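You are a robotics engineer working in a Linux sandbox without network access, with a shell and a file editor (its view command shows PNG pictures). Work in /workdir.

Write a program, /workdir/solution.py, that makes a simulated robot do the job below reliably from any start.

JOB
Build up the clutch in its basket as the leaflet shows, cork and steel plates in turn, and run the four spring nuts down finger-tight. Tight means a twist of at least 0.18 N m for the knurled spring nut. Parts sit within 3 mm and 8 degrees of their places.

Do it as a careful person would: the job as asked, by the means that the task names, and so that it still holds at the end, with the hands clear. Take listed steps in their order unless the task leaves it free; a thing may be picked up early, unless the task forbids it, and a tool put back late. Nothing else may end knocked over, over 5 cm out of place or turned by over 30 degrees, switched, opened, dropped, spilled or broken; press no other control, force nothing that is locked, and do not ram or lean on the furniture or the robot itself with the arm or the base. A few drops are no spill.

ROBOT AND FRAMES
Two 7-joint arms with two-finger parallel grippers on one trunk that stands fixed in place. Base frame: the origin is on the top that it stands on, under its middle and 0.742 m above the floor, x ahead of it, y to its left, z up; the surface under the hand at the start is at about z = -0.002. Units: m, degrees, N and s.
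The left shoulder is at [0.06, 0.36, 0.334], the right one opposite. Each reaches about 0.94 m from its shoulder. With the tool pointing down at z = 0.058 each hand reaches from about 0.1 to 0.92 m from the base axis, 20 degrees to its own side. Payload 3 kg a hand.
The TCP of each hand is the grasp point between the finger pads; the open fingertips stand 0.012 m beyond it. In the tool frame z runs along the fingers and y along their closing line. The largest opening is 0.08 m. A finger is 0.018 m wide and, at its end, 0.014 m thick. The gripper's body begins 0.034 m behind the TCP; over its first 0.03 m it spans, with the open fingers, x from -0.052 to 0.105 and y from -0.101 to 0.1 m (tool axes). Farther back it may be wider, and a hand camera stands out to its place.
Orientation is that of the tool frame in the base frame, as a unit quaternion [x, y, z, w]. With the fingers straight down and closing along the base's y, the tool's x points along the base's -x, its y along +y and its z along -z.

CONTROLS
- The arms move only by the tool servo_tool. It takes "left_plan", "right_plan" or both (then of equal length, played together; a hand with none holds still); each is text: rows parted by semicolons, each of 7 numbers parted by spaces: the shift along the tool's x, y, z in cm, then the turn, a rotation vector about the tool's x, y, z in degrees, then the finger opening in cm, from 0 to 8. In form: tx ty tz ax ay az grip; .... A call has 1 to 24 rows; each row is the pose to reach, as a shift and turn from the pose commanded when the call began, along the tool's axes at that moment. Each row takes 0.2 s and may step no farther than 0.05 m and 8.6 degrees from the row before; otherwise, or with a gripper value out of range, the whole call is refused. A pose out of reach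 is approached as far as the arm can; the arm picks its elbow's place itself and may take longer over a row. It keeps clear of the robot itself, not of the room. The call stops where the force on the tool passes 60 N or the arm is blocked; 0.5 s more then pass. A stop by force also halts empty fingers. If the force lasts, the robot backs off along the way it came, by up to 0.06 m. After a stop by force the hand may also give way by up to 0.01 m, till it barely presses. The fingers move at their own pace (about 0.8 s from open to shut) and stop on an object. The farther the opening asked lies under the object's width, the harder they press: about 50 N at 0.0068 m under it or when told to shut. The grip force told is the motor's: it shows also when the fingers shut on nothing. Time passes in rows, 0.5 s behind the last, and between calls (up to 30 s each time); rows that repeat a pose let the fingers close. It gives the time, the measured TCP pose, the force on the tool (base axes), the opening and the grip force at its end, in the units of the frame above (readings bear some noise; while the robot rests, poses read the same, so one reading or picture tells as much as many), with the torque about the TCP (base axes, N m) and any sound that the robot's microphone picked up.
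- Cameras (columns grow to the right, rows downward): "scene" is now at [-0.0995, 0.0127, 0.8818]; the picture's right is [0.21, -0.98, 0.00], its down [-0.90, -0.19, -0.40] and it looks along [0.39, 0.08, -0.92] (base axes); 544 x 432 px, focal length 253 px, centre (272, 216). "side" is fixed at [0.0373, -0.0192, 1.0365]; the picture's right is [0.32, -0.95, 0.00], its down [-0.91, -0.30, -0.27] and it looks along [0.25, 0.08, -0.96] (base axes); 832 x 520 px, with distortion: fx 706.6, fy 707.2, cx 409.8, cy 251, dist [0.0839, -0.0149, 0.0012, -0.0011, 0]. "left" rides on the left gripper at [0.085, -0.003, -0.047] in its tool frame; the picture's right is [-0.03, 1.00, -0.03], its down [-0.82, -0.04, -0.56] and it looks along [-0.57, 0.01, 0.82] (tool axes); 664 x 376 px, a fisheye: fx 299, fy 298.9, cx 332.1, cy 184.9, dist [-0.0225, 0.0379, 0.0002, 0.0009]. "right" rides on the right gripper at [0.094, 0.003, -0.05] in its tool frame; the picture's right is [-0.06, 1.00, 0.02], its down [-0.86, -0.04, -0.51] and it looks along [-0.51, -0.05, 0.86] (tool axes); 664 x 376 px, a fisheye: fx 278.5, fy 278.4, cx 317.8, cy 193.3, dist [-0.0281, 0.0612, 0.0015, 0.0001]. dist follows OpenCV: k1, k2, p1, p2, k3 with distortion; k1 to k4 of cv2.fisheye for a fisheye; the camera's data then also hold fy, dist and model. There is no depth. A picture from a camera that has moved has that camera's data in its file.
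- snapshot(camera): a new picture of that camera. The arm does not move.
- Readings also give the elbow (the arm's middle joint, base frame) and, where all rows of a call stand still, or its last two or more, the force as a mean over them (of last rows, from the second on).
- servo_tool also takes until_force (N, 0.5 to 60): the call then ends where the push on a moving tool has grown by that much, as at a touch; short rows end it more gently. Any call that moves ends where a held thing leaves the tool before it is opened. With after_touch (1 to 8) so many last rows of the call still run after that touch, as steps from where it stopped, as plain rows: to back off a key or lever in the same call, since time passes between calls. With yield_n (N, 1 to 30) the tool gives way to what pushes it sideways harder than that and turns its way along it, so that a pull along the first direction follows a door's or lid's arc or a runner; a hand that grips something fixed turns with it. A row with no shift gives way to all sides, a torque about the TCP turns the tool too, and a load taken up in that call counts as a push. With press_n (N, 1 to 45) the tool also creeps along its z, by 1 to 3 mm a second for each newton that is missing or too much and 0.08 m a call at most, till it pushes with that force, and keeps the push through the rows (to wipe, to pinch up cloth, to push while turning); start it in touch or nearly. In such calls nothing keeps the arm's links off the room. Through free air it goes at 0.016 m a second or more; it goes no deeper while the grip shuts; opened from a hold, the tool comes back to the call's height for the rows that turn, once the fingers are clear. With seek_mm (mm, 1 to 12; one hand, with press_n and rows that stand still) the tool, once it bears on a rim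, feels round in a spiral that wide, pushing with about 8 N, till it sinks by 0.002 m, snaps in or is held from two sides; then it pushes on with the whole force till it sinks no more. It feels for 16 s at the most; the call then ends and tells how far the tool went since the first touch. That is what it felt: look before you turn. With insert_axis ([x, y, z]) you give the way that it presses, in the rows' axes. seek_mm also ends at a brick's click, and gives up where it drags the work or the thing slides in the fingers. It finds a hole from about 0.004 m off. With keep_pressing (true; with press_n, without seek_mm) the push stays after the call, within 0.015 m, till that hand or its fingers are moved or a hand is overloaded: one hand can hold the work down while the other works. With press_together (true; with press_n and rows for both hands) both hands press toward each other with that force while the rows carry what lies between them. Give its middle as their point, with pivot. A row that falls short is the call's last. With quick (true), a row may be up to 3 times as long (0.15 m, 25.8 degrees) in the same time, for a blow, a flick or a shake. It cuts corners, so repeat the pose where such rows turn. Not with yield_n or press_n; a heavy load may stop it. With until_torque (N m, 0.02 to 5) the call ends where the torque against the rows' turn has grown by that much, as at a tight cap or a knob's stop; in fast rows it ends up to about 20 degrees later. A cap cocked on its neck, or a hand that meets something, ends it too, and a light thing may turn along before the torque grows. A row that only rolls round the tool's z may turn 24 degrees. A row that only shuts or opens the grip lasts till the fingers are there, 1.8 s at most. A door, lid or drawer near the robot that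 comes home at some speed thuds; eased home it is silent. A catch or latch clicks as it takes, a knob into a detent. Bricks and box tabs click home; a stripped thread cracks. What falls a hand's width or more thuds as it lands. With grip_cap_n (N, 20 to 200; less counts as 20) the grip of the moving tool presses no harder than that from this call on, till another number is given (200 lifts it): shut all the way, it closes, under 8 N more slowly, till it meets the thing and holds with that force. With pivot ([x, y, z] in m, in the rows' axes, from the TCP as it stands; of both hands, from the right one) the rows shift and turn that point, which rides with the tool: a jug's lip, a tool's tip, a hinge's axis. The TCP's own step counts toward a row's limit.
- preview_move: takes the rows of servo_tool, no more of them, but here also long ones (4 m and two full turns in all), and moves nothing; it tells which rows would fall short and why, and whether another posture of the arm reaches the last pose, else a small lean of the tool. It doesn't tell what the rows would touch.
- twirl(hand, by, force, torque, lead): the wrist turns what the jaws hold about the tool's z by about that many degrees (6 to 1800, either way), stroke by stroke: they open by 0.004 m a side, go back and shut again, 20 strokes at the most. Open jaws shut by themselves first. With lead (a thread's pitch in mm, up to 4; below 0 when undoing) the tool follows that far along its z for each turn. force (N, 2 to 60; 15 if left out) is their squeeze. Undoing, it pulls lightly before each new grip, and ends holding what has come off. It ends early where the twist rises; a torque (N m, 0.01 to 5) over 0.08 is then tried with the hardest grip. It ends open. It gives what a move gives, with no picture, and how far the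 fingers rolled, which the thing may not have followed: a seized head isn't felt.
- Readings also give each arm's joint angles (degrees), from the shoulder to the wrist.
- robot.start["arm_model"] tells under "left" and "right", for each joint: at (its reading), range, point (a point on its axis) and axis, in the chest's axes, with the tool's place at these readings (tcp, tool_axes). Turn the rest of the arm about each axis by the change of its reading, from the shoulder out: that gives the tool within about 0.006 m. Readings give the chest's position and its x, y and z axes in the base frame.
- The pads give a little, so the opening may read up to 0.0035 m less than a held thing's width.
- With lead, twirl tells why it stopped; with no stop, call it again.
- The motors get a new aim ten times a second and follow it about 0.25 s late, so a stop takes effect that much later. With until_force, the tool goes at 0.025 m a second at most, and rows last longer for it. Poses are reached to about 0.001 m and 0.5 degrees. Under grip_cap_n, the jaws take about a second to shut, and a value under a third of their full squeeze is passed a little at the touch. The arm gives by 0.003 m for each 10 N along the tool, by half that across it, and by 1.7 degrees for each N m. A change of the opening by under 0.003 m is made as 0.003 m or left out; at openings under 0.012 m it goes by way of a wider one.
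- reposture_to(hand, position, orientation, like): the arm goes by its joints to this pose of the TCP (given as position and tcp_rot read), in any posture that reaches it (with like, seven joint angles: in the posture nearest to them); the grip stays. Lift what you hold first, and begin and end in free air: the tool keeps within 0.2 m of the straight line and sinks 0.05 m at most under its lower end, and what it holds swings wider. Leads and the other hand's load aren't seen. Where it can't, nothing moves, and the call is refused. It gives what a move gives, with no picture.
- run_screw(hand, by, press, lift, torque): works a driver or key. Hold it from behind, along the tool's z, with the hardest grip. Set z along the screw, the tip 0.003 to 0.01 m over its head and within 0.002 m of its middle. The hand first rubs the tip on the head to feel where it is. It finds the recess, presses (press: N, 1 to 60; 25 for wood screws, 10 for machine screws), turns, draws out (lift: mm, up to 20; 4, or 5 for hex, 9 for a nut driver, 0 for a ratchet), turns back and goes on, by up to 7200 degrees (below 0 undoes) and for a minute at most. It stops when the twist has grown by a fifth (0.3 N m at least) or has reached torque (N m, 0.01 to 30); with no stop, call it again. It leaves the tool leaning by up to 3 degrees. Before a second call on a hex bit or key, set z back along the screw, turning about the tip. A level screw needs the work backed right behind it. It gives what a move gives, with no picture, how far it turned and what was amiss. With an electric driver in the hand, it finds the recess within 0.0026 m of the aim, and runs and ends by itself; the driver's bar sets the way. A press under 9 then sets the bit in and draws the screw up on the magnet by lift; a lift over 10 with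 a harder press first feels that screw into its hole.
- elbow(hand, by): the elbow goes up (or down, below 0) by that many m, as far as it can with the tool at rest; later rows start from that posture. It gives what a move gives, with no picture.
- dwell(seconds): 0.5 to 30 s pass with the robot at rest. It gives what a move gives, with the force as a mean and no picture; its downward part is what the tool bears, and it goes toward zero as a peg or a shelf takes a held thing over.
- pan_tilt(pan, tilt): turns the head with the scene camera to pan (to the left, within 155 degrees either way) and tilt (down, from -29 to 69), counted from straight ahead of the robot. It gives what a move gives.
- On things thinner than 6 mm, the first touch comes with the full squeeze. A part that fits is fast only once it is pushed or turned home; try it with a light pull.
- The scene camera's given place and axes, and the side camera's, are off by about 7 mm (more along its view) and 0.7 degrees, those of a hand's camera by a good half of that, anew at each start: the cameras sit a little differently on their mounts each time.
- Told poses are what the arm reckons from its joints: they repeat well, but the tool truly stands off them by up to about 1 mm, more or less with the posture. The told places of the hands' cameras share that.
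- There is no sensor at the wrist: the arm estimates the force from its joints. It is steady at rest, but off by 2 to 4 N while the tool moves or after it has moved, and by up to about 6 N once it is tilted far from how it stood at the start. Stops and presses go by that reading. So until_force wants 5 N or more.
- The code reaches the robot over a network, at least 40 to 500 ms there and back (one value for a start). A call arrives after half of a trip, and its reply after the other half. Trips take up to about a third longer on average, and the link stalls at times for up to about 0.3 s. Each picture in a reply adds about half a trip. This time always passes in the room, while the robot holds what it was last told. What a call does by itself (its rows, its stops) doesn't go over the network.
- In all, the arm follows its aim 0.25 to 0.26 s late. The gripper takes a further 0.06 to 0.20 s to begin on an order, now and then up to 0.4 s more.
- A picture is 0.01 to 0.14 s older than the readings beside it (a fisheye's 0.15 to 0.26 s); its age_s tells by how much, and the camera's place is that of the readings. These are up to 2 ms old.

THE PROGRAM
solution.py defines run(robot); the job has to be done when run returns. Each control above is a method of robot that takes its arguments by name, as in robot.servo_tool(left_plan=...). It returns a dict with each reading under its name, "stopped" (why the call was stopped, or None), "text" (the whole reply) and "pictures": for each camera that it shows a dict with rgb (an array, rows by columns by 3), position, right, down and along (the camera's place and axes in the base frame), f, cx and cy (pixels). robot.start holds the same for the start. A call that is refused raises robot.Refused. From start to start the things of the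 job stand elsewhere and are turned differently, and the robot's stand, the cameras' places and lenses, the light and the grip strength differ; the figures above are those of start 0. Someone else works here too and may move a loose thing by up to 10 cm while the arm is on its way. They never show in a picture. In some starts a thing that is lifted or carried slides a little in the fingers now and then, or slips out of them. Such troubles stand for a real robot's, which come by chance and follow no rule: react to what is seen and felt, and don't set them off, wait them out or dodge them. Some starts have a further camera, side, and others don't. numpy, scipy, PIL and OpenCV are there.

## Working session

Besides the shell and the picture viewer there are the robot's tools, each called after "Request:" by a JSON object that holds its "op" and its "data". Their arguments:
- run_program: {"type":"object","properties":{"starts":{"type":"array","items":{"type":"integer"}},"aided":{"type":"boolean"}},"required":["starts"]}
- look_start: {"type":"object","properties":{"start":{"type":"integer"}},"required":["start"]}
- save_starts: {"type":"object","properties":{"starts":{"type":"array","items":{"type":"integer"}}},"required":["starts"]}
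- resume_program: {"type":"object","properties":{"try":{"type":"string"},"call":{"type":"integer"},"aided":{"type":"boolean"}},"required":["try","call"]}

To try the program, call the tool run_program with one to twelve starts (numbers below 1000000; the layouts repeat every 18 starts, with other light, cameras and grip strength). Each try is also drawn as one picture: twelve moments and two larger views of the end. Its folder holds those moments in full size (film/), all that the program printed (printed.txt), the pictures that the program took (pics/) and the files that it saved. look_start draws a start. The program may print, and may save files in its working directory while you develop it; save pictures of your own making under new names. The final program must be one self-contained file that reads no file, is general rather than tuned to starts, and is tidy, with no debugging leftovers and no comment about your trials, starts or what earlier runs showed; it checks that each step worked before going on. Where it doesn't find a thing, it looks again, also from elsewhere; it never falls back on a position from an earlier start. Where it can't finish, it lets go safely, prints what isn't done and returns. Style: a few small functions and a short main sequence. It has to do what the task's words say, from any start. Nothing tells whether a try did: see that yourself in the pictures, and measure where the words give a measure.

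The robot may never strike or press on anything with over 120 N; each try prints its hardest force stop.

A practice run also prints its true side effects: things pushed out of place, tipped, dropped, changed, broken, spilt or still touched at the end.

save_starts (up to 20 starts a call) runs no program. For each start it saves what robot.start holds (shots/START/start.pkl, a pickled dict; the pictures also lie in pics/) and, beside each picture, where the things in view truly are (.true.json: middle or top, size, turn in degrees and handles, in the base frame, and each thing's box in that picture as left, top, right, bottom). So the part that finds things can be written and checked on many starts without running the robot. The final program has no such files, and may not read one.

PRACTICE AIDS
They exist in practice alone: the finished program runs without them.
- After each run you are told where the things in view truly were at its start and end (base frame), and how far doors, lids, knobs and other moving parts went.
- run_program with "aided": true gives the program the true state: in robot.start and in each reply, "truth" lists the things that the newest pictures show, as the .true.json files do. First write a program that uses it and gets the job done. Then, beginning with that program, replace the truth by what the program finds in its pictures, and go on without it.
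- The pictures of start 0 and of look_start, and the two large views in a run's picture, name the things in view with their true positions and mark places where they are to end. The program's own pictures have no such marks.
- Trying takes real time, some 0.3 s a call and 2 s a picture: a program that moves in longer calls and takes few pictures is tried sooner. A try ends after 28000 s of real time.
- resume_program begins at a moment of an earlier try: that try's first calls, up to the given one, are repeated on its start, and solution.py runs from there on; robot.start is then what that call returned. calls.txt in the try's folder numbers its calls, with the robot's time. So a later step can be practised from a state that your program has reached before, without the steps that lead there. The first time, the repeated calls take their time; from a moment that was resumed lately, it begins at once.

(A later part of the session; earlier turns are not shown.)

View /workdir/v/a.png

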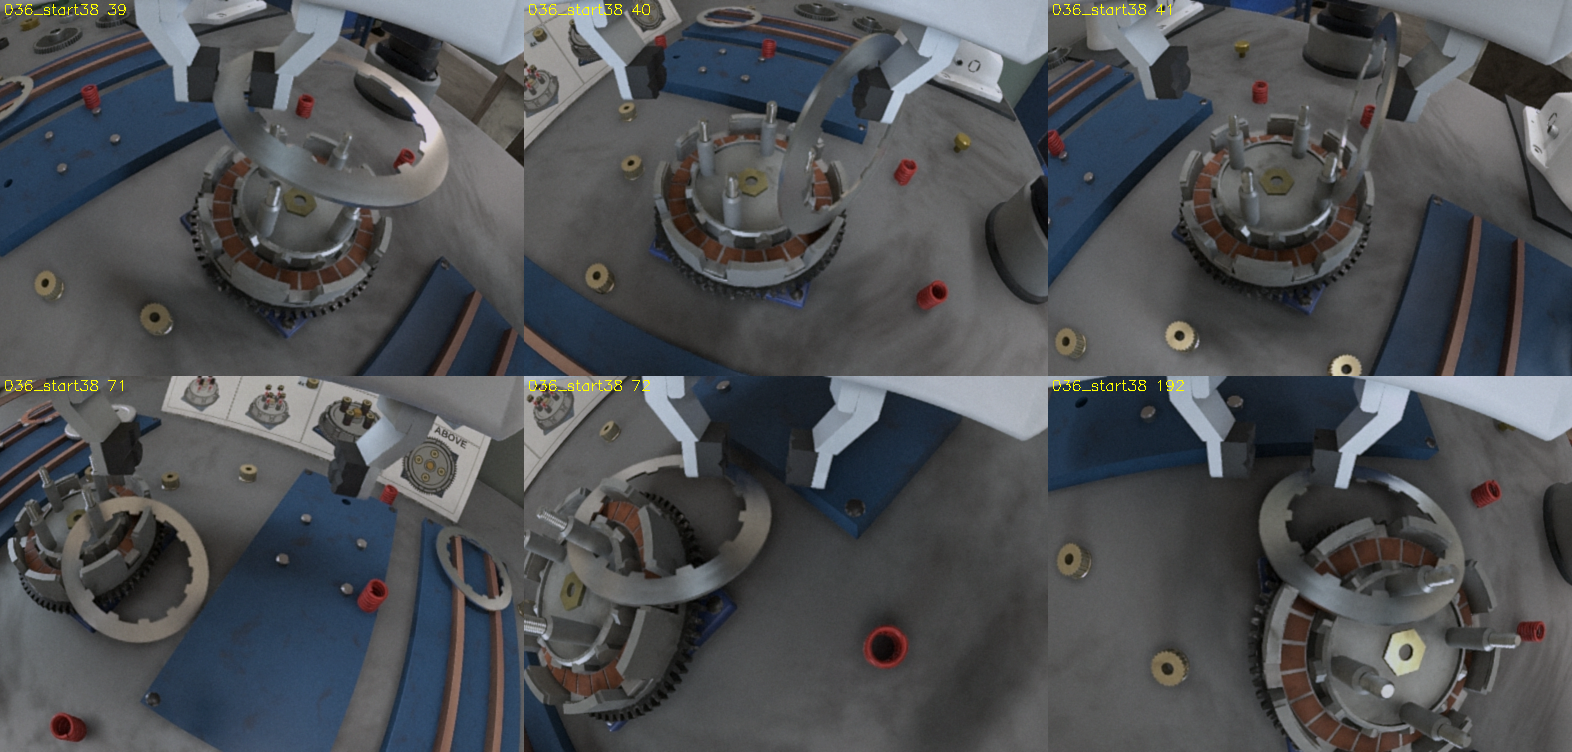

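```bash
cd /workdir && wc -l src/* && cat src/10_head.py src/20_camera.py src/30_models.py
```

```text
  110 src/10_head.py
  152 src/20_camera.py
  173 src/30_models.py
  128 src/40_fit.py
  150 src/45_find.py
  185 src/50_arm.py
  188 src/60_bench.py
  206 src/70_handle.py
  135 src/80_build.py
 1427 total
"""Builds up a multi-plate clutch in its basket and runs its spring nuts down.

Lengths are millimetres and angles are degrees; only the robot's interface uses metres.
"""
import copy
import itertools
from collections import Counter
from contextlib import suppress
from dataclasses import dataclass, field, replace

import cv2
import numpy as np
from numpy.lib.stride_tricks import sliding_window_view
from scipy import ndimage
from scipy.optimize import least_squares
from scipy.spatial.transform import Rotation

cv2.setNumThreads(1)

UP = np.array([0.0, 0.0, 1.0])


class Trouble(Exception):
    """A step did not work."""


# ---------------------------------------------------------------- geometry

def unit(v):
    return v / (np.linalg.norm(v, axis=-1, keepdims=True) + 1e-12)


def toward(angle):
    """Level unit vector(s) at that azimuth."""
    a = np.radians(angle)
    return np.stack([np.cos(a), np.sin(a), np.zeros_like(a)], -1)


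def azimuth(v):
    return np.degrees(np.arctan2(v[1], v[0]))


def wrap(angle, period=360):
    return (angle + period / 2) % period - period / 2


def apart(a, b):
    """Level distance."""
    return np.linalg.norm(np.asarray(a)[..., :2] - np.asarray(b)[..., :2], axis=-1)


def at_height(p, z):
    return np.array([p[0], p[1], z], float)


def grid(*axes):
    return np.stack(np.meshgrid(*axes, indexing="ij"), -1).reshape(-1, len(axes)).astype(float)


def turn(x=0.0, y=0.0, z=0.0):
    return Rotation.from_rotvec([x, y, z], degrees=True).as_matrix()


def turn_of(matrix):
    return Rotation.from_matrix(matrix).as_rotvec(degrees=True)


def downward(heading, pitch=0.0):
    """Tool axes with the fingers down and the camera facing heading; pitch raises the camera."""
    return turn(z=heading) @ turn(y=180 + pitch)


@dataclass(frozen=True)
class Pose:
    p: np.ndarray
    R: np.ndarray = field(default_factory=lambda: np.eye(3))
    scale: float = 1.0

    def __call__(self, points):
        return self.p + self.scale * np.asarray(points, float) @ self.R.T

    def __matmul__(self, other):
        return Pose(self(other.p), self.R @ other.R, self.scale * other.scale)

    def inverse(self):
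        return Pose(-self.p @ self.R / self.scale, self.R.T, 1 / self.scale)

    def shifted(self, by):
        return replace(self, p=self.p + by)

    def spun(self, angle):
        return replace(self, R=self.R @ turn(z=angle))

    @property
    def heading(self):
        return azimuth(self.R[:, 1]) - 90

    @property
    def tilt(self):
        return np.degrees(np.arccos(np.clip(self.R[2, 2], -1, 1)))


def angle_between(a, b):
    return np.linalg.norm(turn_of(a.R.T @ b.R))


def by_score(result):
    return result[-1]


# ---------------------------------------------------------------- hand cameras

LUMA_CHROMA = np.array([[0.33, 0.34, 0.33], [0.8, -0.8, 0.0], [0.4, 0.4, -0.8]], np.float32)
FINGER_PIECES = [[(0, 10), (15, 10), (15, -6), (0, -14)],
                 [(15, -6), (7, -6), (16, -24), (28, -22)],
                 [(28, -22), (12, -22), (0, -45), (28, -45)]]


def grain_of(colours):
    """Edge directions as doubled angles, each of a length that tends to 1 for a clear edge."""
    tones = cv2.GaussianBlur(colours @ LUMA_CHROMA.T, (0, 0), 0.7)
    slope = ((np.gradient(tones, axis=0) + 1j * np.gradient(tones, axis=1)) ** 2).sum(-1)
    return slope / (abs(slope) + 60)


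class View:
    """A picture of a hand's fisheye camera and the pose it was taken from."""

    def __init__(self, picture, tool, opening):
        self.rgb, self.tool, self.opening = picture["rgb"], tool, opening
        axes = np.array([picture["right"], picture["down"], picture["along"]]).T
        self.told = Pose(np.array(picture["position"]) * 1000, turn(*turn_of(axes)))
        self.eye = self.told
        self.focal = np.array([picture["f"], picture.get("fy", picture["f"])])
        self.centre = np.array([picture["cx"], picture["cy"]])
        self.lens = [*picture["dist"][::-1], 1.0]
        self.free = np.ones(self.rgb.shape[:2], np.uint8)

    def correct(self, mount, gains):
        """Applies the camera's true mount and white balance, and masks the fingers."""
        self.eye = self.told @ mount
        self.rgb = np.clip(self.rgb * gains + 0.5, 0, 255 * gains.min()).astype(np.uint8)
        rows, columns = np.indices(self.free.shape)
        self.free[np.hypot(columns - self.centre[0], rows - self.centre[1]) > 305] = 0
        for side, piece in itertools.product((-1, 1), FINGER_PIECES):
            self.hide(self.tool([(x, side * (self.opening / 2 + y), z) for y, z in piece for x in (-10, 10)]))
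        return self

    def hide(self, points):
        cv2.fillConvexPoly(self.free, cv2.convexHull(self.project(points).round().astype(np.int32)), 0)

    def project(self, points):
        q = (points - self.eye.p) @ self.eye.R
        across = np.hypot(q[..., 0], q[..., 1]) + 1e-9
        angle = np.arctan2(across, q[..., 2])
        return q[..., :2] * (angle * np.polyval(self.lens, angle ** 2) / across)[..., None] * self.focal + self.centre

    def rays(self, pixels):
        """Directions in the camera's own axes."""
        m = (pixels - self.centre) / self.focal
        table = np.linspace(0, 1.6, 800)
        angle = np.interp(np.linalg.norm(m, axis=-1), table * np.polyval(self.lens, table ** 2), table)[..., None]
        return np.concatenate([unit(m) * np.sin(angle), np.cos(angle)], -1)

    def colours(self, pixels):
        return cv2.remap(self.rgb, pixels.astype(np.float32), None, cv2.INTER_CUBIC,
                         borderMode=cv2.BORDER_REPLICATE).astype(np.float32)

    def sees(self, pixels):
        flat = pixels.astype(np.float32).reshape(-1, pixels.shape[-2], 2)
        return cv2.remap(self.free, flat, None, cv2.INTER_NEAREST).reshape(pixels.shape[:-1]) > 0

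    def edges(self, points, tangents, reach):
        """For each model point the best edge across it: its pixel, normal and a weight from 0 to 1."""
        pixels = self.project(points)
        along = unit(self.project(points + 0.1 * tangents) - pixels)
        normal = along[:, ::-1] * [1, -1]
        steps = np.arange(-reach - 1, reach + 1.1, 0.5)
        line = pixels[:, None] + steps[:, None] * normal[:, None]
        profile = np.mean([self.colours(line + k * along[:, None]) for k in (-1, 0, 1)], 0) @ LUMA_CHROMA.T
        slope = np.linalg.norm(profile[:, 2:] - profile[:, :-2], axis=-1)
        slope = ndimage.gaussian_filter1d(slope, 0.6, axis=1)
        before, middle, after = slope[:, :-2], slope[:, 1:-1], slope[:, 2:]
        peaks = middle * (middle >= before) * (middle > after)
        best = np.arange(len(points)), np.argmax(np.sqrt(peaks) * np.exp(-(steps[2:-2] / reach) ** 2), 1)
        bend = np.minimum(before[best] + after[best] - 2 * middle[best], -1e-3)
        offset = steps[2:-2][best[1]] + np.clip(0.25 * (before[best] - after[best]) / bend, -0.5, 0.5)
        found = pixels + offset[:, None] * normal
        weight = np.clip((peaks[best] - 3) / 9, 0, 1) * self.sees(pixels) * self.sees(found)
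        return found, normal, weight


def matched_rays(views):
    """Rays to the same feature in two views, as arrays: first view, its ray, second view, its ray."""
    sift = cv2.SIFT_create(1200, contrastThreshold=0.02, enable_precise_upscale=True)
    features = []
    for view in views:
        keys, codes = sift.detectAndCompute(cv2.cvtColor(view.rgb, cv2.COLOR_RGB2GRAY), None)
        features.append((np.array([k.pt for k in keys]), np.sqrt(codes / codes.sum(1, keepdims=True))))
    rows = []
    for (i, (pa, ca)), (j, (pb, cb)) in itertools.combinations(enumerate(features), 2):
        rows += [(i, *pa[m.queryIdx], j, *pb[m.trainIdx])
                 for m, second in cv2.BFMatcher().knnMatch(ca, cb, k=2) if m.distance < 0.8 * second.distance]
    rows = np.array(rows)
    rows = rows[apart(rows[:, 1:3], rows[:, 4:]) > 3]
    return rows[:, 0].astype(int), views[0].rays(rows[:, 1:3]), rows[:, 3].astype(int), views[0].rays(rows[:, 4:])


def cross_rays(eyes, matches):
    """How many pixels each pair of rays misses by, where they meet, and the sine of their angle."""
    places, axes = np.array([e.p for e in eyes]), np.array([e.R for e in eyes])
    i, a, j, b = matches
    a, b, base = np.einsum("nij,nj->ni", axes[i], a), np.einsum("nij,nj->ni", axes[j], b), places[j] - places[i]
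    na, nb, both = np.cross(base, a), np.cross(base, b), np.cross(a, b)
    miss = 290 * (na * b).sum(1) / np.sqrt((na ** 2 + nb ** 2).sum(1) + 1e-9)
    sine = np.linalg.norm(both, axis=1) + 1e-9
    return miss, places[i] + a * ((nb * both).sum(1) / sine ** 2)[:, None], sine


def pad_edges():
    """Edges of the fully opened finger pads, in the tool's axes."""
    return join(*[line for s in (-1, 1) for line in (segment((9, 49.2 * s, -3), (9, 49.2 * s, 7), 6),
                                                      segment((9, 42 * s, 9.3), (9, 47 * s, 9.3), 6))])


def calibrate(views):
    """The camera's true mount and white balance from overlapping views, and a point cloud of the bench."""
    def mount(x):
        return Pose(x[:3], turn(*x[3:]))

    def ray_misses(x):
        return cross_rays([v.told @ mount(x) for v in views], matches)[0]

    def on_tool(x):
        riding.eye = seat @ mount(x)
        return riding

    matches, x = matched_rays(views), np.zeros(6)
    for tolerance in (3, 1, 0.4):
        x = least_squares(ray_misses, x, loss="cauchy", f_scale=tolerance).x

    seats = [v.tool.inverse() @ v.told for v in views]
    seat = Pose(np.mean([s.p for s in seats], 0), Rotation.from_matrix([s.R for s in seats]).mean().as_matrix())
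    riding = copy.copy(views[0])
    riding.rgb = (sum(v.rgb.astype(np.uint16) for v in views) // len(views)).astype(np.uint8)
    points, tangents = pad_edges()

    def all_misses(x):
        rays = ray_misses(x) / 0.4
        pads = weight * ((on_tool(x).project(points) - found) * normal).sum(1)
        return np.r_[np.sign(rays) * np.sqrt(np.log1p(rays ** 2) * 60 / len(rays)), 3 * pads]

    for reach in (14, 5, 3):
        found, normal, weight = on_tool(x).edges(points, tangents, reach)
        x = least_squares(all_misses, x).x
    miss, cloud, sine = cross_rays([v.told @ mount(x) for v in views], matches)
    pixels = np.concatenate([v.rgb[::8, 60:-60:8].reshape(-1, 3) for v in views]).astype(float)
    pixels = pixels[(pixels.min(1) > 60) & (pixels.max(1) < 240) & (pixels.max(1) < 1.6 * pixels.min(1))]
    grey = np.median(pixels / pixels.mean(1, keepdims=True), 0)
    return mount(x), grey.min() / grey, cloud[(abs(miss) < 0.7) & (sine > 0.25)]


# ---------------------------------------------------------------- shapes of the parts
# An outline gives points on a part's visible edges and their tangents, for an eye in the part's
# own frame: z along its axis, zero at its underside. All of it grows with the kit's scale.

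TRAY_TOP, RAIL_TOP, PEG_TOP = 15.0, 19.0, 22.0
RING_OUT, RING_IN = 49.7, 38.0
TAB_OUT, TOOTH_IN = 55.5, 34.7
CORK_TOP, STEEL_TOP = 3.0, 2.0
PLATE_FACE, PLATE_RIM, BOSS_TOP, BOSS_RADIUS = 4.8, 5.5, 16.6, 13.2
FOOT_HALF, FOOT_TOP, GEAR_RADIUS, GEAR_TOP = 50.0, 6.5, 61.5, 19.0
WALL_IN, WALL_OUT, WALL_TOP = 51.8, 55.5, 44.0
HUB_FLOOR, HUB_TOP = 27.0, 40.0
POST_CIRCLE, POST_TOP, STUD_TOP = 27.7, 63.0, 76.0
SPRING_RADIUS, SPRING_TOP = 7.75, 20.0
NUT_RADIUS, NUT_TOP = 8.4, 11.0
HEAD_RADIUS, STEM_RADIUS, STEM_TOP, BUTTON_TOP = 9.3, 3.85, 10.5, 20.0


def join(*outlines):
    return tuple(np.concatenate(column) for column in zip(*outlines))


def segment(a, b, count):
    return np.linspace(a, b, count), np.tile(unit(np.subtract(b, a)), (count, 1))


def arc(radius, z, angles, centre=(0, 0, 0)):
    angles = np.ravel(angles).astype(float)
    return radius * toward(angles) + z * UP + centre, toward(angles + 90)


def circle(radius, z, count, centre=(0, 0, 0)):
    return arc(radius, z, (np.arange(count) + 0.5) * 360 / count, centre)


def repeated(count, *outlines):
    points, tangents = join(*outlines)
    return join(*[(points @ R.T, tangents @ R.T) for R in (turn(z=k * 360 / count) for k in range(count))])


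def rim(radius, low, high, angles, eye, inner=False):
    """Where a round wall meets what lies behind it: its foot where the wall shows, else its top."""
    points, tangents = arc(radius, high, angles)
    points[(toward(np.ravel(angles)) @ eye > radius) != inner, 2] = low
    return points, tangents


def flanks(radius, low, high, count, eye, centre=(0, 0, 0)):
    sight = eye - centre
    half = np.degrees(np.arccos(min(radius / np.hypot(*sight[:2]), 1)))
    feet = radius * toward(azimuth(sight) + np.array([-half, half])) + centre
    return join(*[segment(foot + low * UP, foot + high * UP, count) for foot in feet])


def spokes(period, offsets):
    return np.add.outer(np.arange(0, 360, period), offsets)


CORK_MARKS = repeated(8, segment((TAB_OUT, -3.5, 2.3), (TAB_OUT, 3.5, 2.3), 3),
                      *[segment((51.7, y, 2.3), (53.8, y, 2.3), 2) for y in (-5.6, 5.6)])
STEEL_MARKS = repeated(12, segment((TOOTH_IN, -1.6, STEEL_TOP), (TOOTH_IN, 1.6, STEEL_TOP), 2),
                       arc(RING_IN, STEEL_TOP, [12, 18]),
                       *[segment((36.3, y, 1.5), (37, y, 1.5), 1) for y in (-3.6, 3.6)])
PLATE_MARKS = repeated(4, circle(5.15, PLATE_FACE, 12, (POST_CIRCLE, 0, 0)))
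BASKET_MARKS = repeated(8, arc(WALL_IN, WALL_TOP, np.arange(12.5, 35, 5)), arc(WALL_OUT, WALL_TOP, np.arange(12.5, 35, 5)),
                        *[segment((52.3, y, WALL_TOP), (53.7, y, WALL_TOP), 2) for y in (-8.2, 8.2)])


def cork_outline(eye):
    return join(CORK_MARKS, arc(RING_OUT, CORK_TOP, spokes(45, [10, 19, 26, 35])),
                rim(RING_IN, 0.7, 2.3, spokes(15, [7.5]), eye, inner=True))


def steel_outline(eye):
    return join(STEEL_MARKS, circle(RING_OUT, STEEL_TOP, 48))


def plate_outline(eye):
    return join(PLATE_MARKS, rim(RING_OUT, 0.5, PLATE_RIM - 0.5, spokes(10, [5]), eye), circle(4.5, BOSS_TOP, 12))


def basket_outline(eye):
    posts = [flanks(4.5, HUB_TOP + 3, POST_TOP - 3, 5, eye, POST_CIRCLE * toward(a)) for a in range(0, 360, 90)]
    return join(BASKET_MARKS, repeated(6, segment((-3, 9.3, HUB_TOP), (3, 9.3, HUB_TOP), 3)), *posts)


def turned_outline(eye, drums, bore=None):
    """The visible edges of stacked drums, each given as radius, foot and top."""
    pieces = [circle(bore, z, 16) for z, shows in ((0, eye[2] < 0), (drums[-1][2], eye[2] > drums[-1][2])) if bore and shows]
    for radius, low, high in drums:
        pieces.append(flanks(radius, low + 1.5, high - 1.5, int((high - low) / 2.5), eye))
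        for z, shows in ((low, eye[2] < low), (high, eye[2] > high)):
            near_side = azimuth(eye) + np.linspace(-72, 72, round(1.1 * radius))
            pieces.append(circle(radius, z, round(2.4 * radius)) if shows else arc(radius, z, near_side))
    points, tangents = join(*pieces)
    sight = points[:, None] + unit(eye - points)[:, None] * np.arange(1, 25)[:, None]
    hidden = np.any([(apart(sight, (0, 0)) < radius - 0.3) & (sight[..., 2] > low) & (sight[..., 2] < high)
                     for radius, low, high in drums], (0, 2))
    return points[~hidden], tangents[~hidden]


def spring_outline(eye):
    return turned_outline(eye, [(7.4, 1.1, 19.1)], 5.4)


def nut_outline(eye):
    return turned_outline(eye, [(8.1, -0.5, NUT_TOP)], 2.8)


def button_outline(eye):
    return turned_outline(eye, [(3.7, 0.4, 11.0), (9.0, 11.0, 19.3)])


@dataclass(frozen=True, eq=False)
class Kind:
    """A sort of part. The jaws close across span (from its axis), with their tips at level.

    Over the basket it may be let go once its underside is lower than caught.
    """
    name: str
    outline: object
    radius: float
    height: float
    span: tuple
    level: float
    caught: float
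    period: float = 15
    marks: tuple = None


CORK = Kind("cork plate", cork_outline, TAB_OUT, CORK_TOP, (37.0, TAB_OUT), -4.0, 50, 45, CORK_MARKS)
STEEL = Kind("steel plate", steel_outline, RING_OUT, STEEL_TOP, (TOOTH_IN, RING_OUT), -4.0, 50, 30, STEEL_MARKS)
PLATE = Kind("pressure plate", plate_outline, RING_OUT, PLATE_RIM, (-BOSS_RADIUS, BOSS_RADIUS), 7.5, 42, 90, PLATE_MARKS)
BUTTON = Kind("thrust button", button_outline, HEAD_RADIUS, BUTTON_TOP, (-HEAD_RADIUS, HEAD_RADIUS), 12.5, 50)
SPRING = Kind("spring", spring_outline, SPRING_RADIUS, SPRING_TOP, (-SPRING_RADIUS, SPRING_RADIUS), 10.0, 58)
NUT = Kind("spring nut", nut_outline, NUT_RADIUS, NUT_TOP, (-NUT_RADIUS, NUT_RADIUS), 4.5, 72.5)
STACK = CORK, STEEL, CORK, STEEL, CORK, PLATE


@dataclass(eq=False)
class Part:
    kind: Kind
    pose: Pose
    score: float = 20.0

    @property
    def middle(self):
        return self.pose([0, 0, self.kind.height / 2])

    @property
    def top(self):
        return self.hull()[:, 2].max()

    @property
    def bottom(self):
        return self.hull()[:, 2].min()

    def upended(self):
        return replace(self, pose=self.pose @ Pose(self.kind.height * UP, turn(x=180)))

    def hull(self):
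        return self.pose(np.concatenate([circle(self.kind.radius, z, 24)[0] for z in (0, self.kind.height)]))

    def covers(self, points, margin):
        """Which points lie under or over it."""
        distance = apart(points, self.middle)
        return (distance > self.kind.span[0] * self.pose.scale - margin) & (distance < apart(self.hull(), self.middle).max() + margin)


def best_first(parts):
    return sorted(parts, key=lambda part: -part.score)
```

```bash
cd /workdir && cat src/50_arm.py src/60_bench.py
```

```text
# ---------------------------------------------------------------- arms

TIP = 12.0
WIDE_OPEN = 80.0
CAMERA = 90, 0, -50
MAST, OPEN_GROUND = np.array([20.0, 0.0, 0.0]), np.array([320.0, 0.0, 0.0])
HAND_BODY = np.concatenate([grid(np.linspace(-30, 30, 7), np.linspace(-101, 101, 21), [-34]),
                            circle(42, -43, 28)[0], circle(52, -43, 36)[0],
                            grid(np.linspace(40, 103, 8), np.linspace(-20, 20, 5), [-42]),
                            circle(55, -110, 8)[0], circle(55, -290, 8)[0]])


def hand_points(opening, closed):
    """The underside of the hand, with the room that its fingers sweep as they close."""
    fingers = [grid([-9, -3, 3, 9], np.linspace(closed / 2, opening / 2 + 14, 6), [TIP])]
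    fingers += [grid([-9, 9], np.linspace(closed / 2 + inner, opening / 2 + outer, 3), [z])
                for z, inner, outer in ((3, 0, 15), (-6, 0, 17), (-13, 0, 23), (-20, 10, 28))]
    return np.concatenate([HAND_BODY, *fingers, *[finger * [1, -1, 1] for finger in fingers]])


def lifted(pose, z):
    return replace(pose, p=at_height(pose.p, max(z, pose.p[2])))


class OutOfReach(Trouble):
    """The arm fell short of a pose."""


class Arm:
    def __init__(self, robot, side):
        self.robot, self.side = robot, side
        self.sign = 1 if side == "left" else -1
        self.shoulder = np.array([60.0, 360.0 * self.sign, 0.0])
        self.posts = np.array([self.shoulder, self.shoulder * [1, -1, 1], MAST])
        self.rest = Pose(np.array([380.0, 275.0 * self.sign, 630.0]), downward(-45 * self.sign))
        self.grip = WIDE_OPEN
        self.optics = self.basket = self.load = self.taken_at = self.let_go = None
        self.call(lambda: robot.start)

    def call(self, control, **arguments):
        """Uses a control that moves the arm; gives the reason if it stopped early."""
        try:
            reply = control(**arguments)
        except self.robot.Refused as refusal:
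            raise OutOfReach(str(refusal)) from refusal
        self.aim = self.pose = Pose(np.array(reply[f"{self.side}_position"]) * 1000,
                                    Rotation.from_quat(reply[f"{self.side}_tcp_rot"]).as_matrix())
        self.opening = reply[f"{self.side}_grip_width"] * 1000
        self.joints = np.array(reply[f"{self.side}_joint angles"])
        return reply.get("stopped")

    def plan(self, poses):
        rows, angles = [], np.zeros(3)
        for step in (self.aim.inverse() @ pose for pose in poses):
            short = turn_of(step.R)
            angles = min(short, short - 360 * unit(short), key=lambda way: np.linalg.norm(way - angles))
            rows.append((*step.p / 10, *angles, self.grip / 10))
        return {f"{self.side}_plan": "; ".join(" ".join(f"{value:.4f}" for value in row) for row in rows)}

    def play(self, poses, **options):
        """Runs through the poses; gives the reason if the robot stopped on the way.

        Rows count from the commanded pose, which is not told, so aim keeps an estimate of it.
        """
        for first in range(0, len(poses), 24):
            *_, meant = batch = poses[first:first + 24]
            stopped = self.call(self.robot.servo_tool, **self.plan(batch), **options)
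            if self.load and (self.opening < 3 or "left the tool" in str(stopped)):
                self.let_go, self.load = self.carried, None
                raise Trouble(f"the {self.let_go.kind.name} slipped out")
            if stopped or not self.is_at(meant):
                return stopped
            self.aim = Pose(meant.p + 0.35 * (self.pose.p - meant.p), meant.R @ turn(*0.35 * turn_of(meant.R.T @ self.pose.R)))
        return None

    def is_at(self, goal):
        return np.linalg.norm(self.pose.p - goal.p) < 5 and angle_between(self.pose, goal) < 2.5

    def twist(self, pose):
        """How far the wrist is rolled from the middle of its range."""
        return wrap(pose.heading - azimuth(pose.p - self.shoulder) + 45 * self.sign)

    def strain(self, pose):
        """How awkward a pose is for this arm."""
        own, other, mast = apart(pose([0, 0, -210]), self.posts)
        return max(0, 315 - own, own - 755, 215 - other, 140 - mast) ** 2 / 70 + own / 300 + (self.twist(pose) / 110) ** 6

    def in_open(self, pose):
        """The pose drawn toward the middle of the bench until the hand has room to turn."""
        places = np.linspace(pose.p, at_height(OPEN_GROUND, pose.p[2]), 30)
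        return replace(pose, p=next(p for p in places if all(apart(p, self.posts) > (305, 270, 190))))

    def route(self, start, goal):
        """Poses up to the goal that keep off the arm's own base and within the wrist's range."""
        ends = start, goal
        headings = [azimuth(e.p - self.shoulder) - 45 * self.sign + self.twist(e) for e in ends]
        leans = [turn_of(downward(h).T @ e.R) for h, e in zip(headings, ends)]
        nearest = min(320, *[apart(e.p, self.shoulder) for e in ends])
        swing = np.hypot(np.ptp(headings), np.linalg.norm(leans[1] - leans[0]))
        count = int(max(np.linalg.norm(goal.p - start.p) / (18 if self.load else 28), swing / 7)) + 2
        poses = []
        for p, heading, lean in zip(*[np.linspace(*pair, count)[1:] for pair in ([start.p, goal.p], headings, leans)]):
            push = max(0, nearest - apart(p, self.shoulder)) * toward(azimuth(p - self.shoulder))
            poses.append(Pose(p + push, downward(heading) @ turn(*lean)))
        return poses

    def detour(self, start, goal):
        """A route that does its turning in the open."""
        stops = start, self.in_open(start), self.in_open(goal), goal
        return [pose for leg in itertools.pairwise(stops) for pose in self.route(*leg)]

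    def manages(self, poses):
        return "fall short" not in self.robot.preview_move(**self.plan(poses))["text"]

    def follow(self, poses, **options):
        stopped = self.play(poses, **options)
        if stopped:
            raise Trouble(stopped)
        if not self.is_at(poses[-1]):
            raise OutOfReach(f"the {self.side} hand fell short")

    def go(self, goal, **options):
        self.follow(self.route(self.aim, goal), **options)

    def swing(self, goal, slack=30):
        """A move high above the bench that ends with the elbow upright; over many moves it wanders off."""
        self.play(self.route(self.aim, lifted(self.aim, min(goal.p[2], 190))))
        self.play(self.detour(self.aim, goal))
        if not self.is_at(goal) or max(abs(self.joints[[2, 4]]) / [1, 3]) > slack:
            self.reposture(goal, [-self.sign * azimuth(goal.p - self.shoulder), 0, 0, 130, 0, 50, self.sign * self.twist(goal) - 45])

    def reposture(self, goal, like):
        self.call(self.robot.reposture_to, hand=self.side, position=(goal.p / 1000).tolist(),
                  orientation=Rotation.from_matrix(goal.R).as_quat().tolist(), like=[float(angle) for angle in like])

    def settle(self, goal):
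        """Reaches a pose gently, and as finely as the arm's steps of a millimetre allow."""
        self.go(goal, until_force=12)
        for allowed in (0.4, 0.5, 0.6, 0.7):
            if abs(self.pose.p - goal.p).max() < allowed:
                break
            self.play([goal])

    def feel(self, goal):
        """Creeps to a pose nearby or until it touches; gives how far short of it the hand stays."""
        count = int(np.clip(np.linalg.norm(goal.p - self.aim.p) / 1.5, 1, 24))
        self.play([replace(self.aim, p=p) for p in np.linspace(self.aim.p, goal.p, count + 1)[1:]], until_force=7)
        return np.linalg.norm(goal.p - self.pose.p)

    def rise(self, z):
        if self.aim.p[2] < z - 2:
            self.go(lifted(self.aim, z))

    def lift(self):
        """Eases the load off what it rests on; lets go of it if it is caught."""
        if self.play([self.aim.shifted(z * UP) for z in (1, 2, 4, 7, 10, 15, 20, 25)], until_force=20):
            self.release()
            raise Trouble(f"the {self.let_go.kind.name} is caught")

    def jaws(self, opening, **options):
        self.grip = float(np.clip(opening, 0, WIDE_OPEN))
        self.play([self.aim] * 2, **options)

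    def grasp(self, part, width):
        """Shuts the jaws on a part and checks that they hold it."""
        self.jaws(0, grip_cap_n=30 if part.kind is SPRING else 200)
        if not -4.5 < self.opening - width < 1:
            self.jaws(width + 8)
            raise Trouble(f"the jaws missed the {part.kind.name}")
        self.load, self.taken_at = Part(part.kind, self.pose.inverse() @ part.pose), self.pose

    def release(self):
        self.let_go, self.load = self.carried, None
        self.jaws(self.opening + 8)

    @property
    def carried(self):
        """The load in the base frame."""
        return Part(self.load.kind, self.pose @ self.load.pose)

    def look(self):
        view = View(self.robot.snapshot(camera=self.side)["pictures"][self.side], self.pose, self.opening)
        return view.correct(*self.optics) if self.optics else view


# ---------------------------------------------------------------- the bench

# Places and hand angles (x, y, z, heading, pitch) from which the left arm overlooks the bench.
TOUR = [(380, 320, 250, 0, 22), (340, 200, 220, 70, 10), (300, 80, 250, 0, 15), (330, 30, 200, -150, 5),
        (300, 0, 220, -90, 0), (280, -200, 220, -90, 10), (330, 30, 160, 0, -15), (280, 50, 150, -45, 5),
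        (280, 50, 150, 45, 5)]
WIDE_TOUR = [(420, 380, 300, 30, 15), (440, 300, 300, -10, 25), (400, 260, 300, 100, 15), (330, 100, 300, 150, 10),
             (300, 40, 240, -165, 15), (330, 0, 300, -130, 10), (380, -150, 300, -70, 15), (420, -60, 260, -20, 10),
             (400, 100, 200, 0, 10)]


class Bench:
    """What is known of the work place, and how the arms get around in it."""

    def __init__(self, robot):
        self.arms = [Arm(robot, "left"), Arm(robot, "right")]
        self.chart, self.whim = Chart(*BENCH_AREA, 2), np.random.default_rng(0)
        self.basket = self.leaflet = self.fixtures = None
        self.parts, self.seated, self.berths, self.tried = [], [], [], []
        for arm in self.arms:
            arm.rise(400)
            self.park(arm)

    @property
    def clear_height(self):
        return self.basket(STUD_TOP * UP)[2] + 40 if self.basket else 200

    @property
    def working(self):
        """The arm that is not parked."""
        return min(self.arms, key=lambda arm: arm.pose.p[2])

    def park(self, arm):
        if not arm.is_at(arm.rest):
            arm.swing(arm.rest, slack=10)

    def way_over(self, arm, goal):
        """Poses that take the hand over the goal, passing high enough to keep off the leaflet."""
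        outline = np.concatenate([HAND_BODY, arm.load.hull()]) if arm.load else HAND_BODY
        for z in self.clear_height + np.array([0, 40, 90, 150]):
            way = arm.detour(lifted(arm.aim, z), lifted(goal, z))
            if all(self.leaflet.gap(pose(outline)).min() > 15 for pose in way):
                break
        return way

    def straighten(self, arm):
        arm.swing(replace(arm.aim, p=OPEN_GROUND + 230 * UP), slack=10)

    def travel(self, arm, goal):
        """Takes the hand over the goal, if it can go on to the goal from there."""
        way = self.way_over(arm, goal)
        if not arm.manages([*way[::len(way) // 20 + 1], way[-1], goal]):
            raise OutOfReach("the way is barred")
        arm.rise(way[-1].p[2])
        arm.follow(way)
        if not arm.is_at(lifted(goal, self.clear_height)):
            arm.go(lifted(goal, self.clear_height), until_force=12)

    def other(self, arm):
        return self.arms[arm is self.arms[0]]

    def tour(self, arm, stops):
        self.park(self.other(arm))
        arm.grip, views = WIDE_OPEN, []
        for x, y, z, heading, pitch in stops:
            arm.swing(Pose(np.array([x, y * arm.sign, z], float), downward(heading * arm.sign, pitch)))
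            views.append(arm.look())
        return views

    def explore(self, again):
        """Calibrates both hand cameras and finds the basket, the leaflet and the loose parts."""
        views, clouds = [], []
        for arm in self.arms:
            arm.optics = None
            taken = self.tour(arm, TOUR + WIDE_TOUR * again)
            *arm.optics, cloud = calibrate(taken)
            views += [view.correct(*arm.optics) for view in taken]
            clouds.append(cloud)
        self.basket = find_basket(views, np.concatenate(clouds))
        self.leaflet = Leaflet(np.concatenate(clouds), self.basket)
        self.take_stock(views)
        self.berths = [part.pose for part in self.parts if part.kind.marks]
        for arm in self.arms[::-1]:
            arm.basket = fit(self.look_at(arm, self.basket(WALL_TOP * UP), 4), basket_outline, self.basket)[0]

    def survey(self, stops=TOUR):
        """Looks over the whole bench again."""
        views = self.look_at(self.working, self.basket(WALL_TOP * UP), 4)
        self.take_stock(views + self.tour(self.working, stops) + self.tour(self.other(self.working), stops))

    def missing_plates(self):
        return list((Counter(STACK) - Counter(part.kind for part in self.parts + self.seated)).elements())

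    def list_plates(self, views):
        """Lists the plates that lie level, and seeks the others where they may have fallen."""
        rounds = find_plates(views, self.basket)
        self.parts = [plate for plate in rounds if plate.score > SURE]
        hints = [arm.let_go for arm in self.arms if arm.let_go] + [plate for plate in rounds if plate.score <= SURE]
        places = [self.basket.p] + [at_height(hint.middle, self.basket.p[2]) for hint in hints if apart(hint.middle, self.basket.p) > 20]
        for kind in self.missing_plates():
            strays = []
            for place in places:
                strays.append(find_stray(facing(views, place), kind, place, 90, self.basket, self.parts))
                if strays[-1].score > SURE:
                    break
            self.parts.append(max(strays, key=lambda stray: stray.score))

    def take_stock(self, views):
        """Lists the loose parts, also those that have fallen on the basket."""
        self.list_plates(views)
        basket, plates = self.basket, [plate for plate in self.parts if plate.score > FAINT]
        if len(self.seated) >= len(STACK):
            for view, part in itertools.product(views, self.seated[len(STACK):]):
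                view.hide(part.hull())
            top = Chart(basket.p - 70, basket.p + 70, 2), basket.p[2] + basket.scale * np.arange(50, 86, 5)
            self.parts += [identify(facing(views, spot.middle), spot) for spot in find_spots(facing(views, basket.p, 8), *top, basket.scale)]
        for view in views:
            view.hide(basket(join(circle(37, STUD_TOP, 16), circle(57, WALL_TOP, 16), circle(60, 15, 16))[0]))
        spots = find_spots(views, self.chart, basket.p[2] + np.arange(6, 27, 5), basket.scale, plates)
        self.parts += [identify(facing(views, spot.middle), spot) for spot in spots if self.leaflet.gap(spot.middle) > 0]
        self.fixtures = fixture_heights(self.chart, views, basket, self.obstacles())

    def candidates(self, kind):
        """Listed parts that may be of that kind: stray plates before racked ones, sure small parts before doubtful ones."""
        def rank(part):
            if not kind.marks:
                return part.score < SURE, part.score < FAINT, apart(part.middle, self.basket.p)
            racked = part.score > SURE and any(apart(part.middle, berth.p) < 5 for berth in self.berths)
            return racked, part.score < FAINT, apart(part.middle, self.basket.p) if racked else -part.top

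        return sorted((part for part in self.parts if part.kind is kind or not (part.score > SURE or part.kind.marks or kind.marks)), key=rank)

    def obstacles(self):
        return [part for part in self.parts + self.seated if part.score > FAINT]

    def crowding(self, poses, outline):
        """For each pose, how near the outline comes to things on the bench and to the robot's own posts."""
        heights = self.fixtures.copy()
        for part in self.obstacles():
            covered = part.covers(self.chart.xy, 1)
            heights[covered] = np.maximum(heights[covered], part.top)
        points = np.array([pose(outline) for pose in poses])
        cells, cost = self.chart.cells(points), 3 * np.maximum(12 - self.leaflet.gap(points).min(1), 0)
        for size, weight in ((1, 3), (3, 0.7), (5, 0.2), (9, 0.06)):
            depth = np.maximum(ndimage.maximum_filter(heights, size)[cells] + 1 - points[..., 2], 0)
            cost += weight * (np.sqrt(depth.sum(1)) + depth.max(1))
        for post, room in zip(self.arms[0].posts, (180, 180, 100)):
            cost += 0.1 * np.maximum(room - apart(points, post).min(1), 0)
        return cost

    def best_arm(self, poses, costs):
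        return min(self.arms, key=lambda arm: min(costs + [arm.strain(pose) for pose in poses]) + arm.is_at(arm.rest))

    def approach(self, arm, poses, costs):
        """Brings the hand over the cheapest pose that it can reach; gives that pose's number."""
        self.park(self.other(arm))
        costs = costs + [arm.strain(pose) for pose in poses]
        for grip in self.tried:
            likeness = np.array([(pose.R * grip.R).sum(0) * (apart(pose.p, grip.p) < 15) for pose in poses])
            costs += 12 * (likeness[:, 1] ** 8 + likeness[:, 2] ** 100)
        cameras = np.array([pose([90, 0, -100]) for pose in poses])
        for attempt in range(30):
            if attempt == 1 or abs(arm.joints[2]) > 35:
                self.straighten(arm)
            number = np.argmin(costs)
            try:
                self.travel(arm, poses[number])
                return number
            except OutOfReach:
                costs += 40 * np.exp(-apart(cameras, cameras[number]) / 15)
        raise OutOfReach(f"the {arm.side} hand cannot get there")

    def look_at(self, arm, point, count=3):
        """Views of a point from close by and from different sides."""
        z = max(self.clear_height, point[2] + 70)
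        choices = grid(range(0, 360, 20), (10, 70), (-60, 0, 60))
        poses = [Pose(at_height(point - turn(z=heading) @ (ahead, aside, 0), z), downward(heading)) for heading, ahead, aside in choices]
        sights = np.linspace(point + 10 * UP, [pose(CAMERA) for pose in poses], 40)
        bearings, blocked = azimuth((sights[-1] - point).T), (self.fixtures[self.chart.cells(sights)] > sights[..., 2] + 5).any(0)
        costs = self.crowding(poses, HAND_BODY) + abs(choices[:, 1:]).sum(1) / 30 + 8 * blocked + self.whim.random(len(poses))
        arm.grip, views = WIDE_OPEN, []
        for _ in range(count):
            away = abs(wrap(bearings - bearings[self.approach(arm, poses, costs)]))
            views.append(arm.look())
            costs = costs + np.maximum(75 - away, 0) ** 2 / 150 + away / 100
        return views
```

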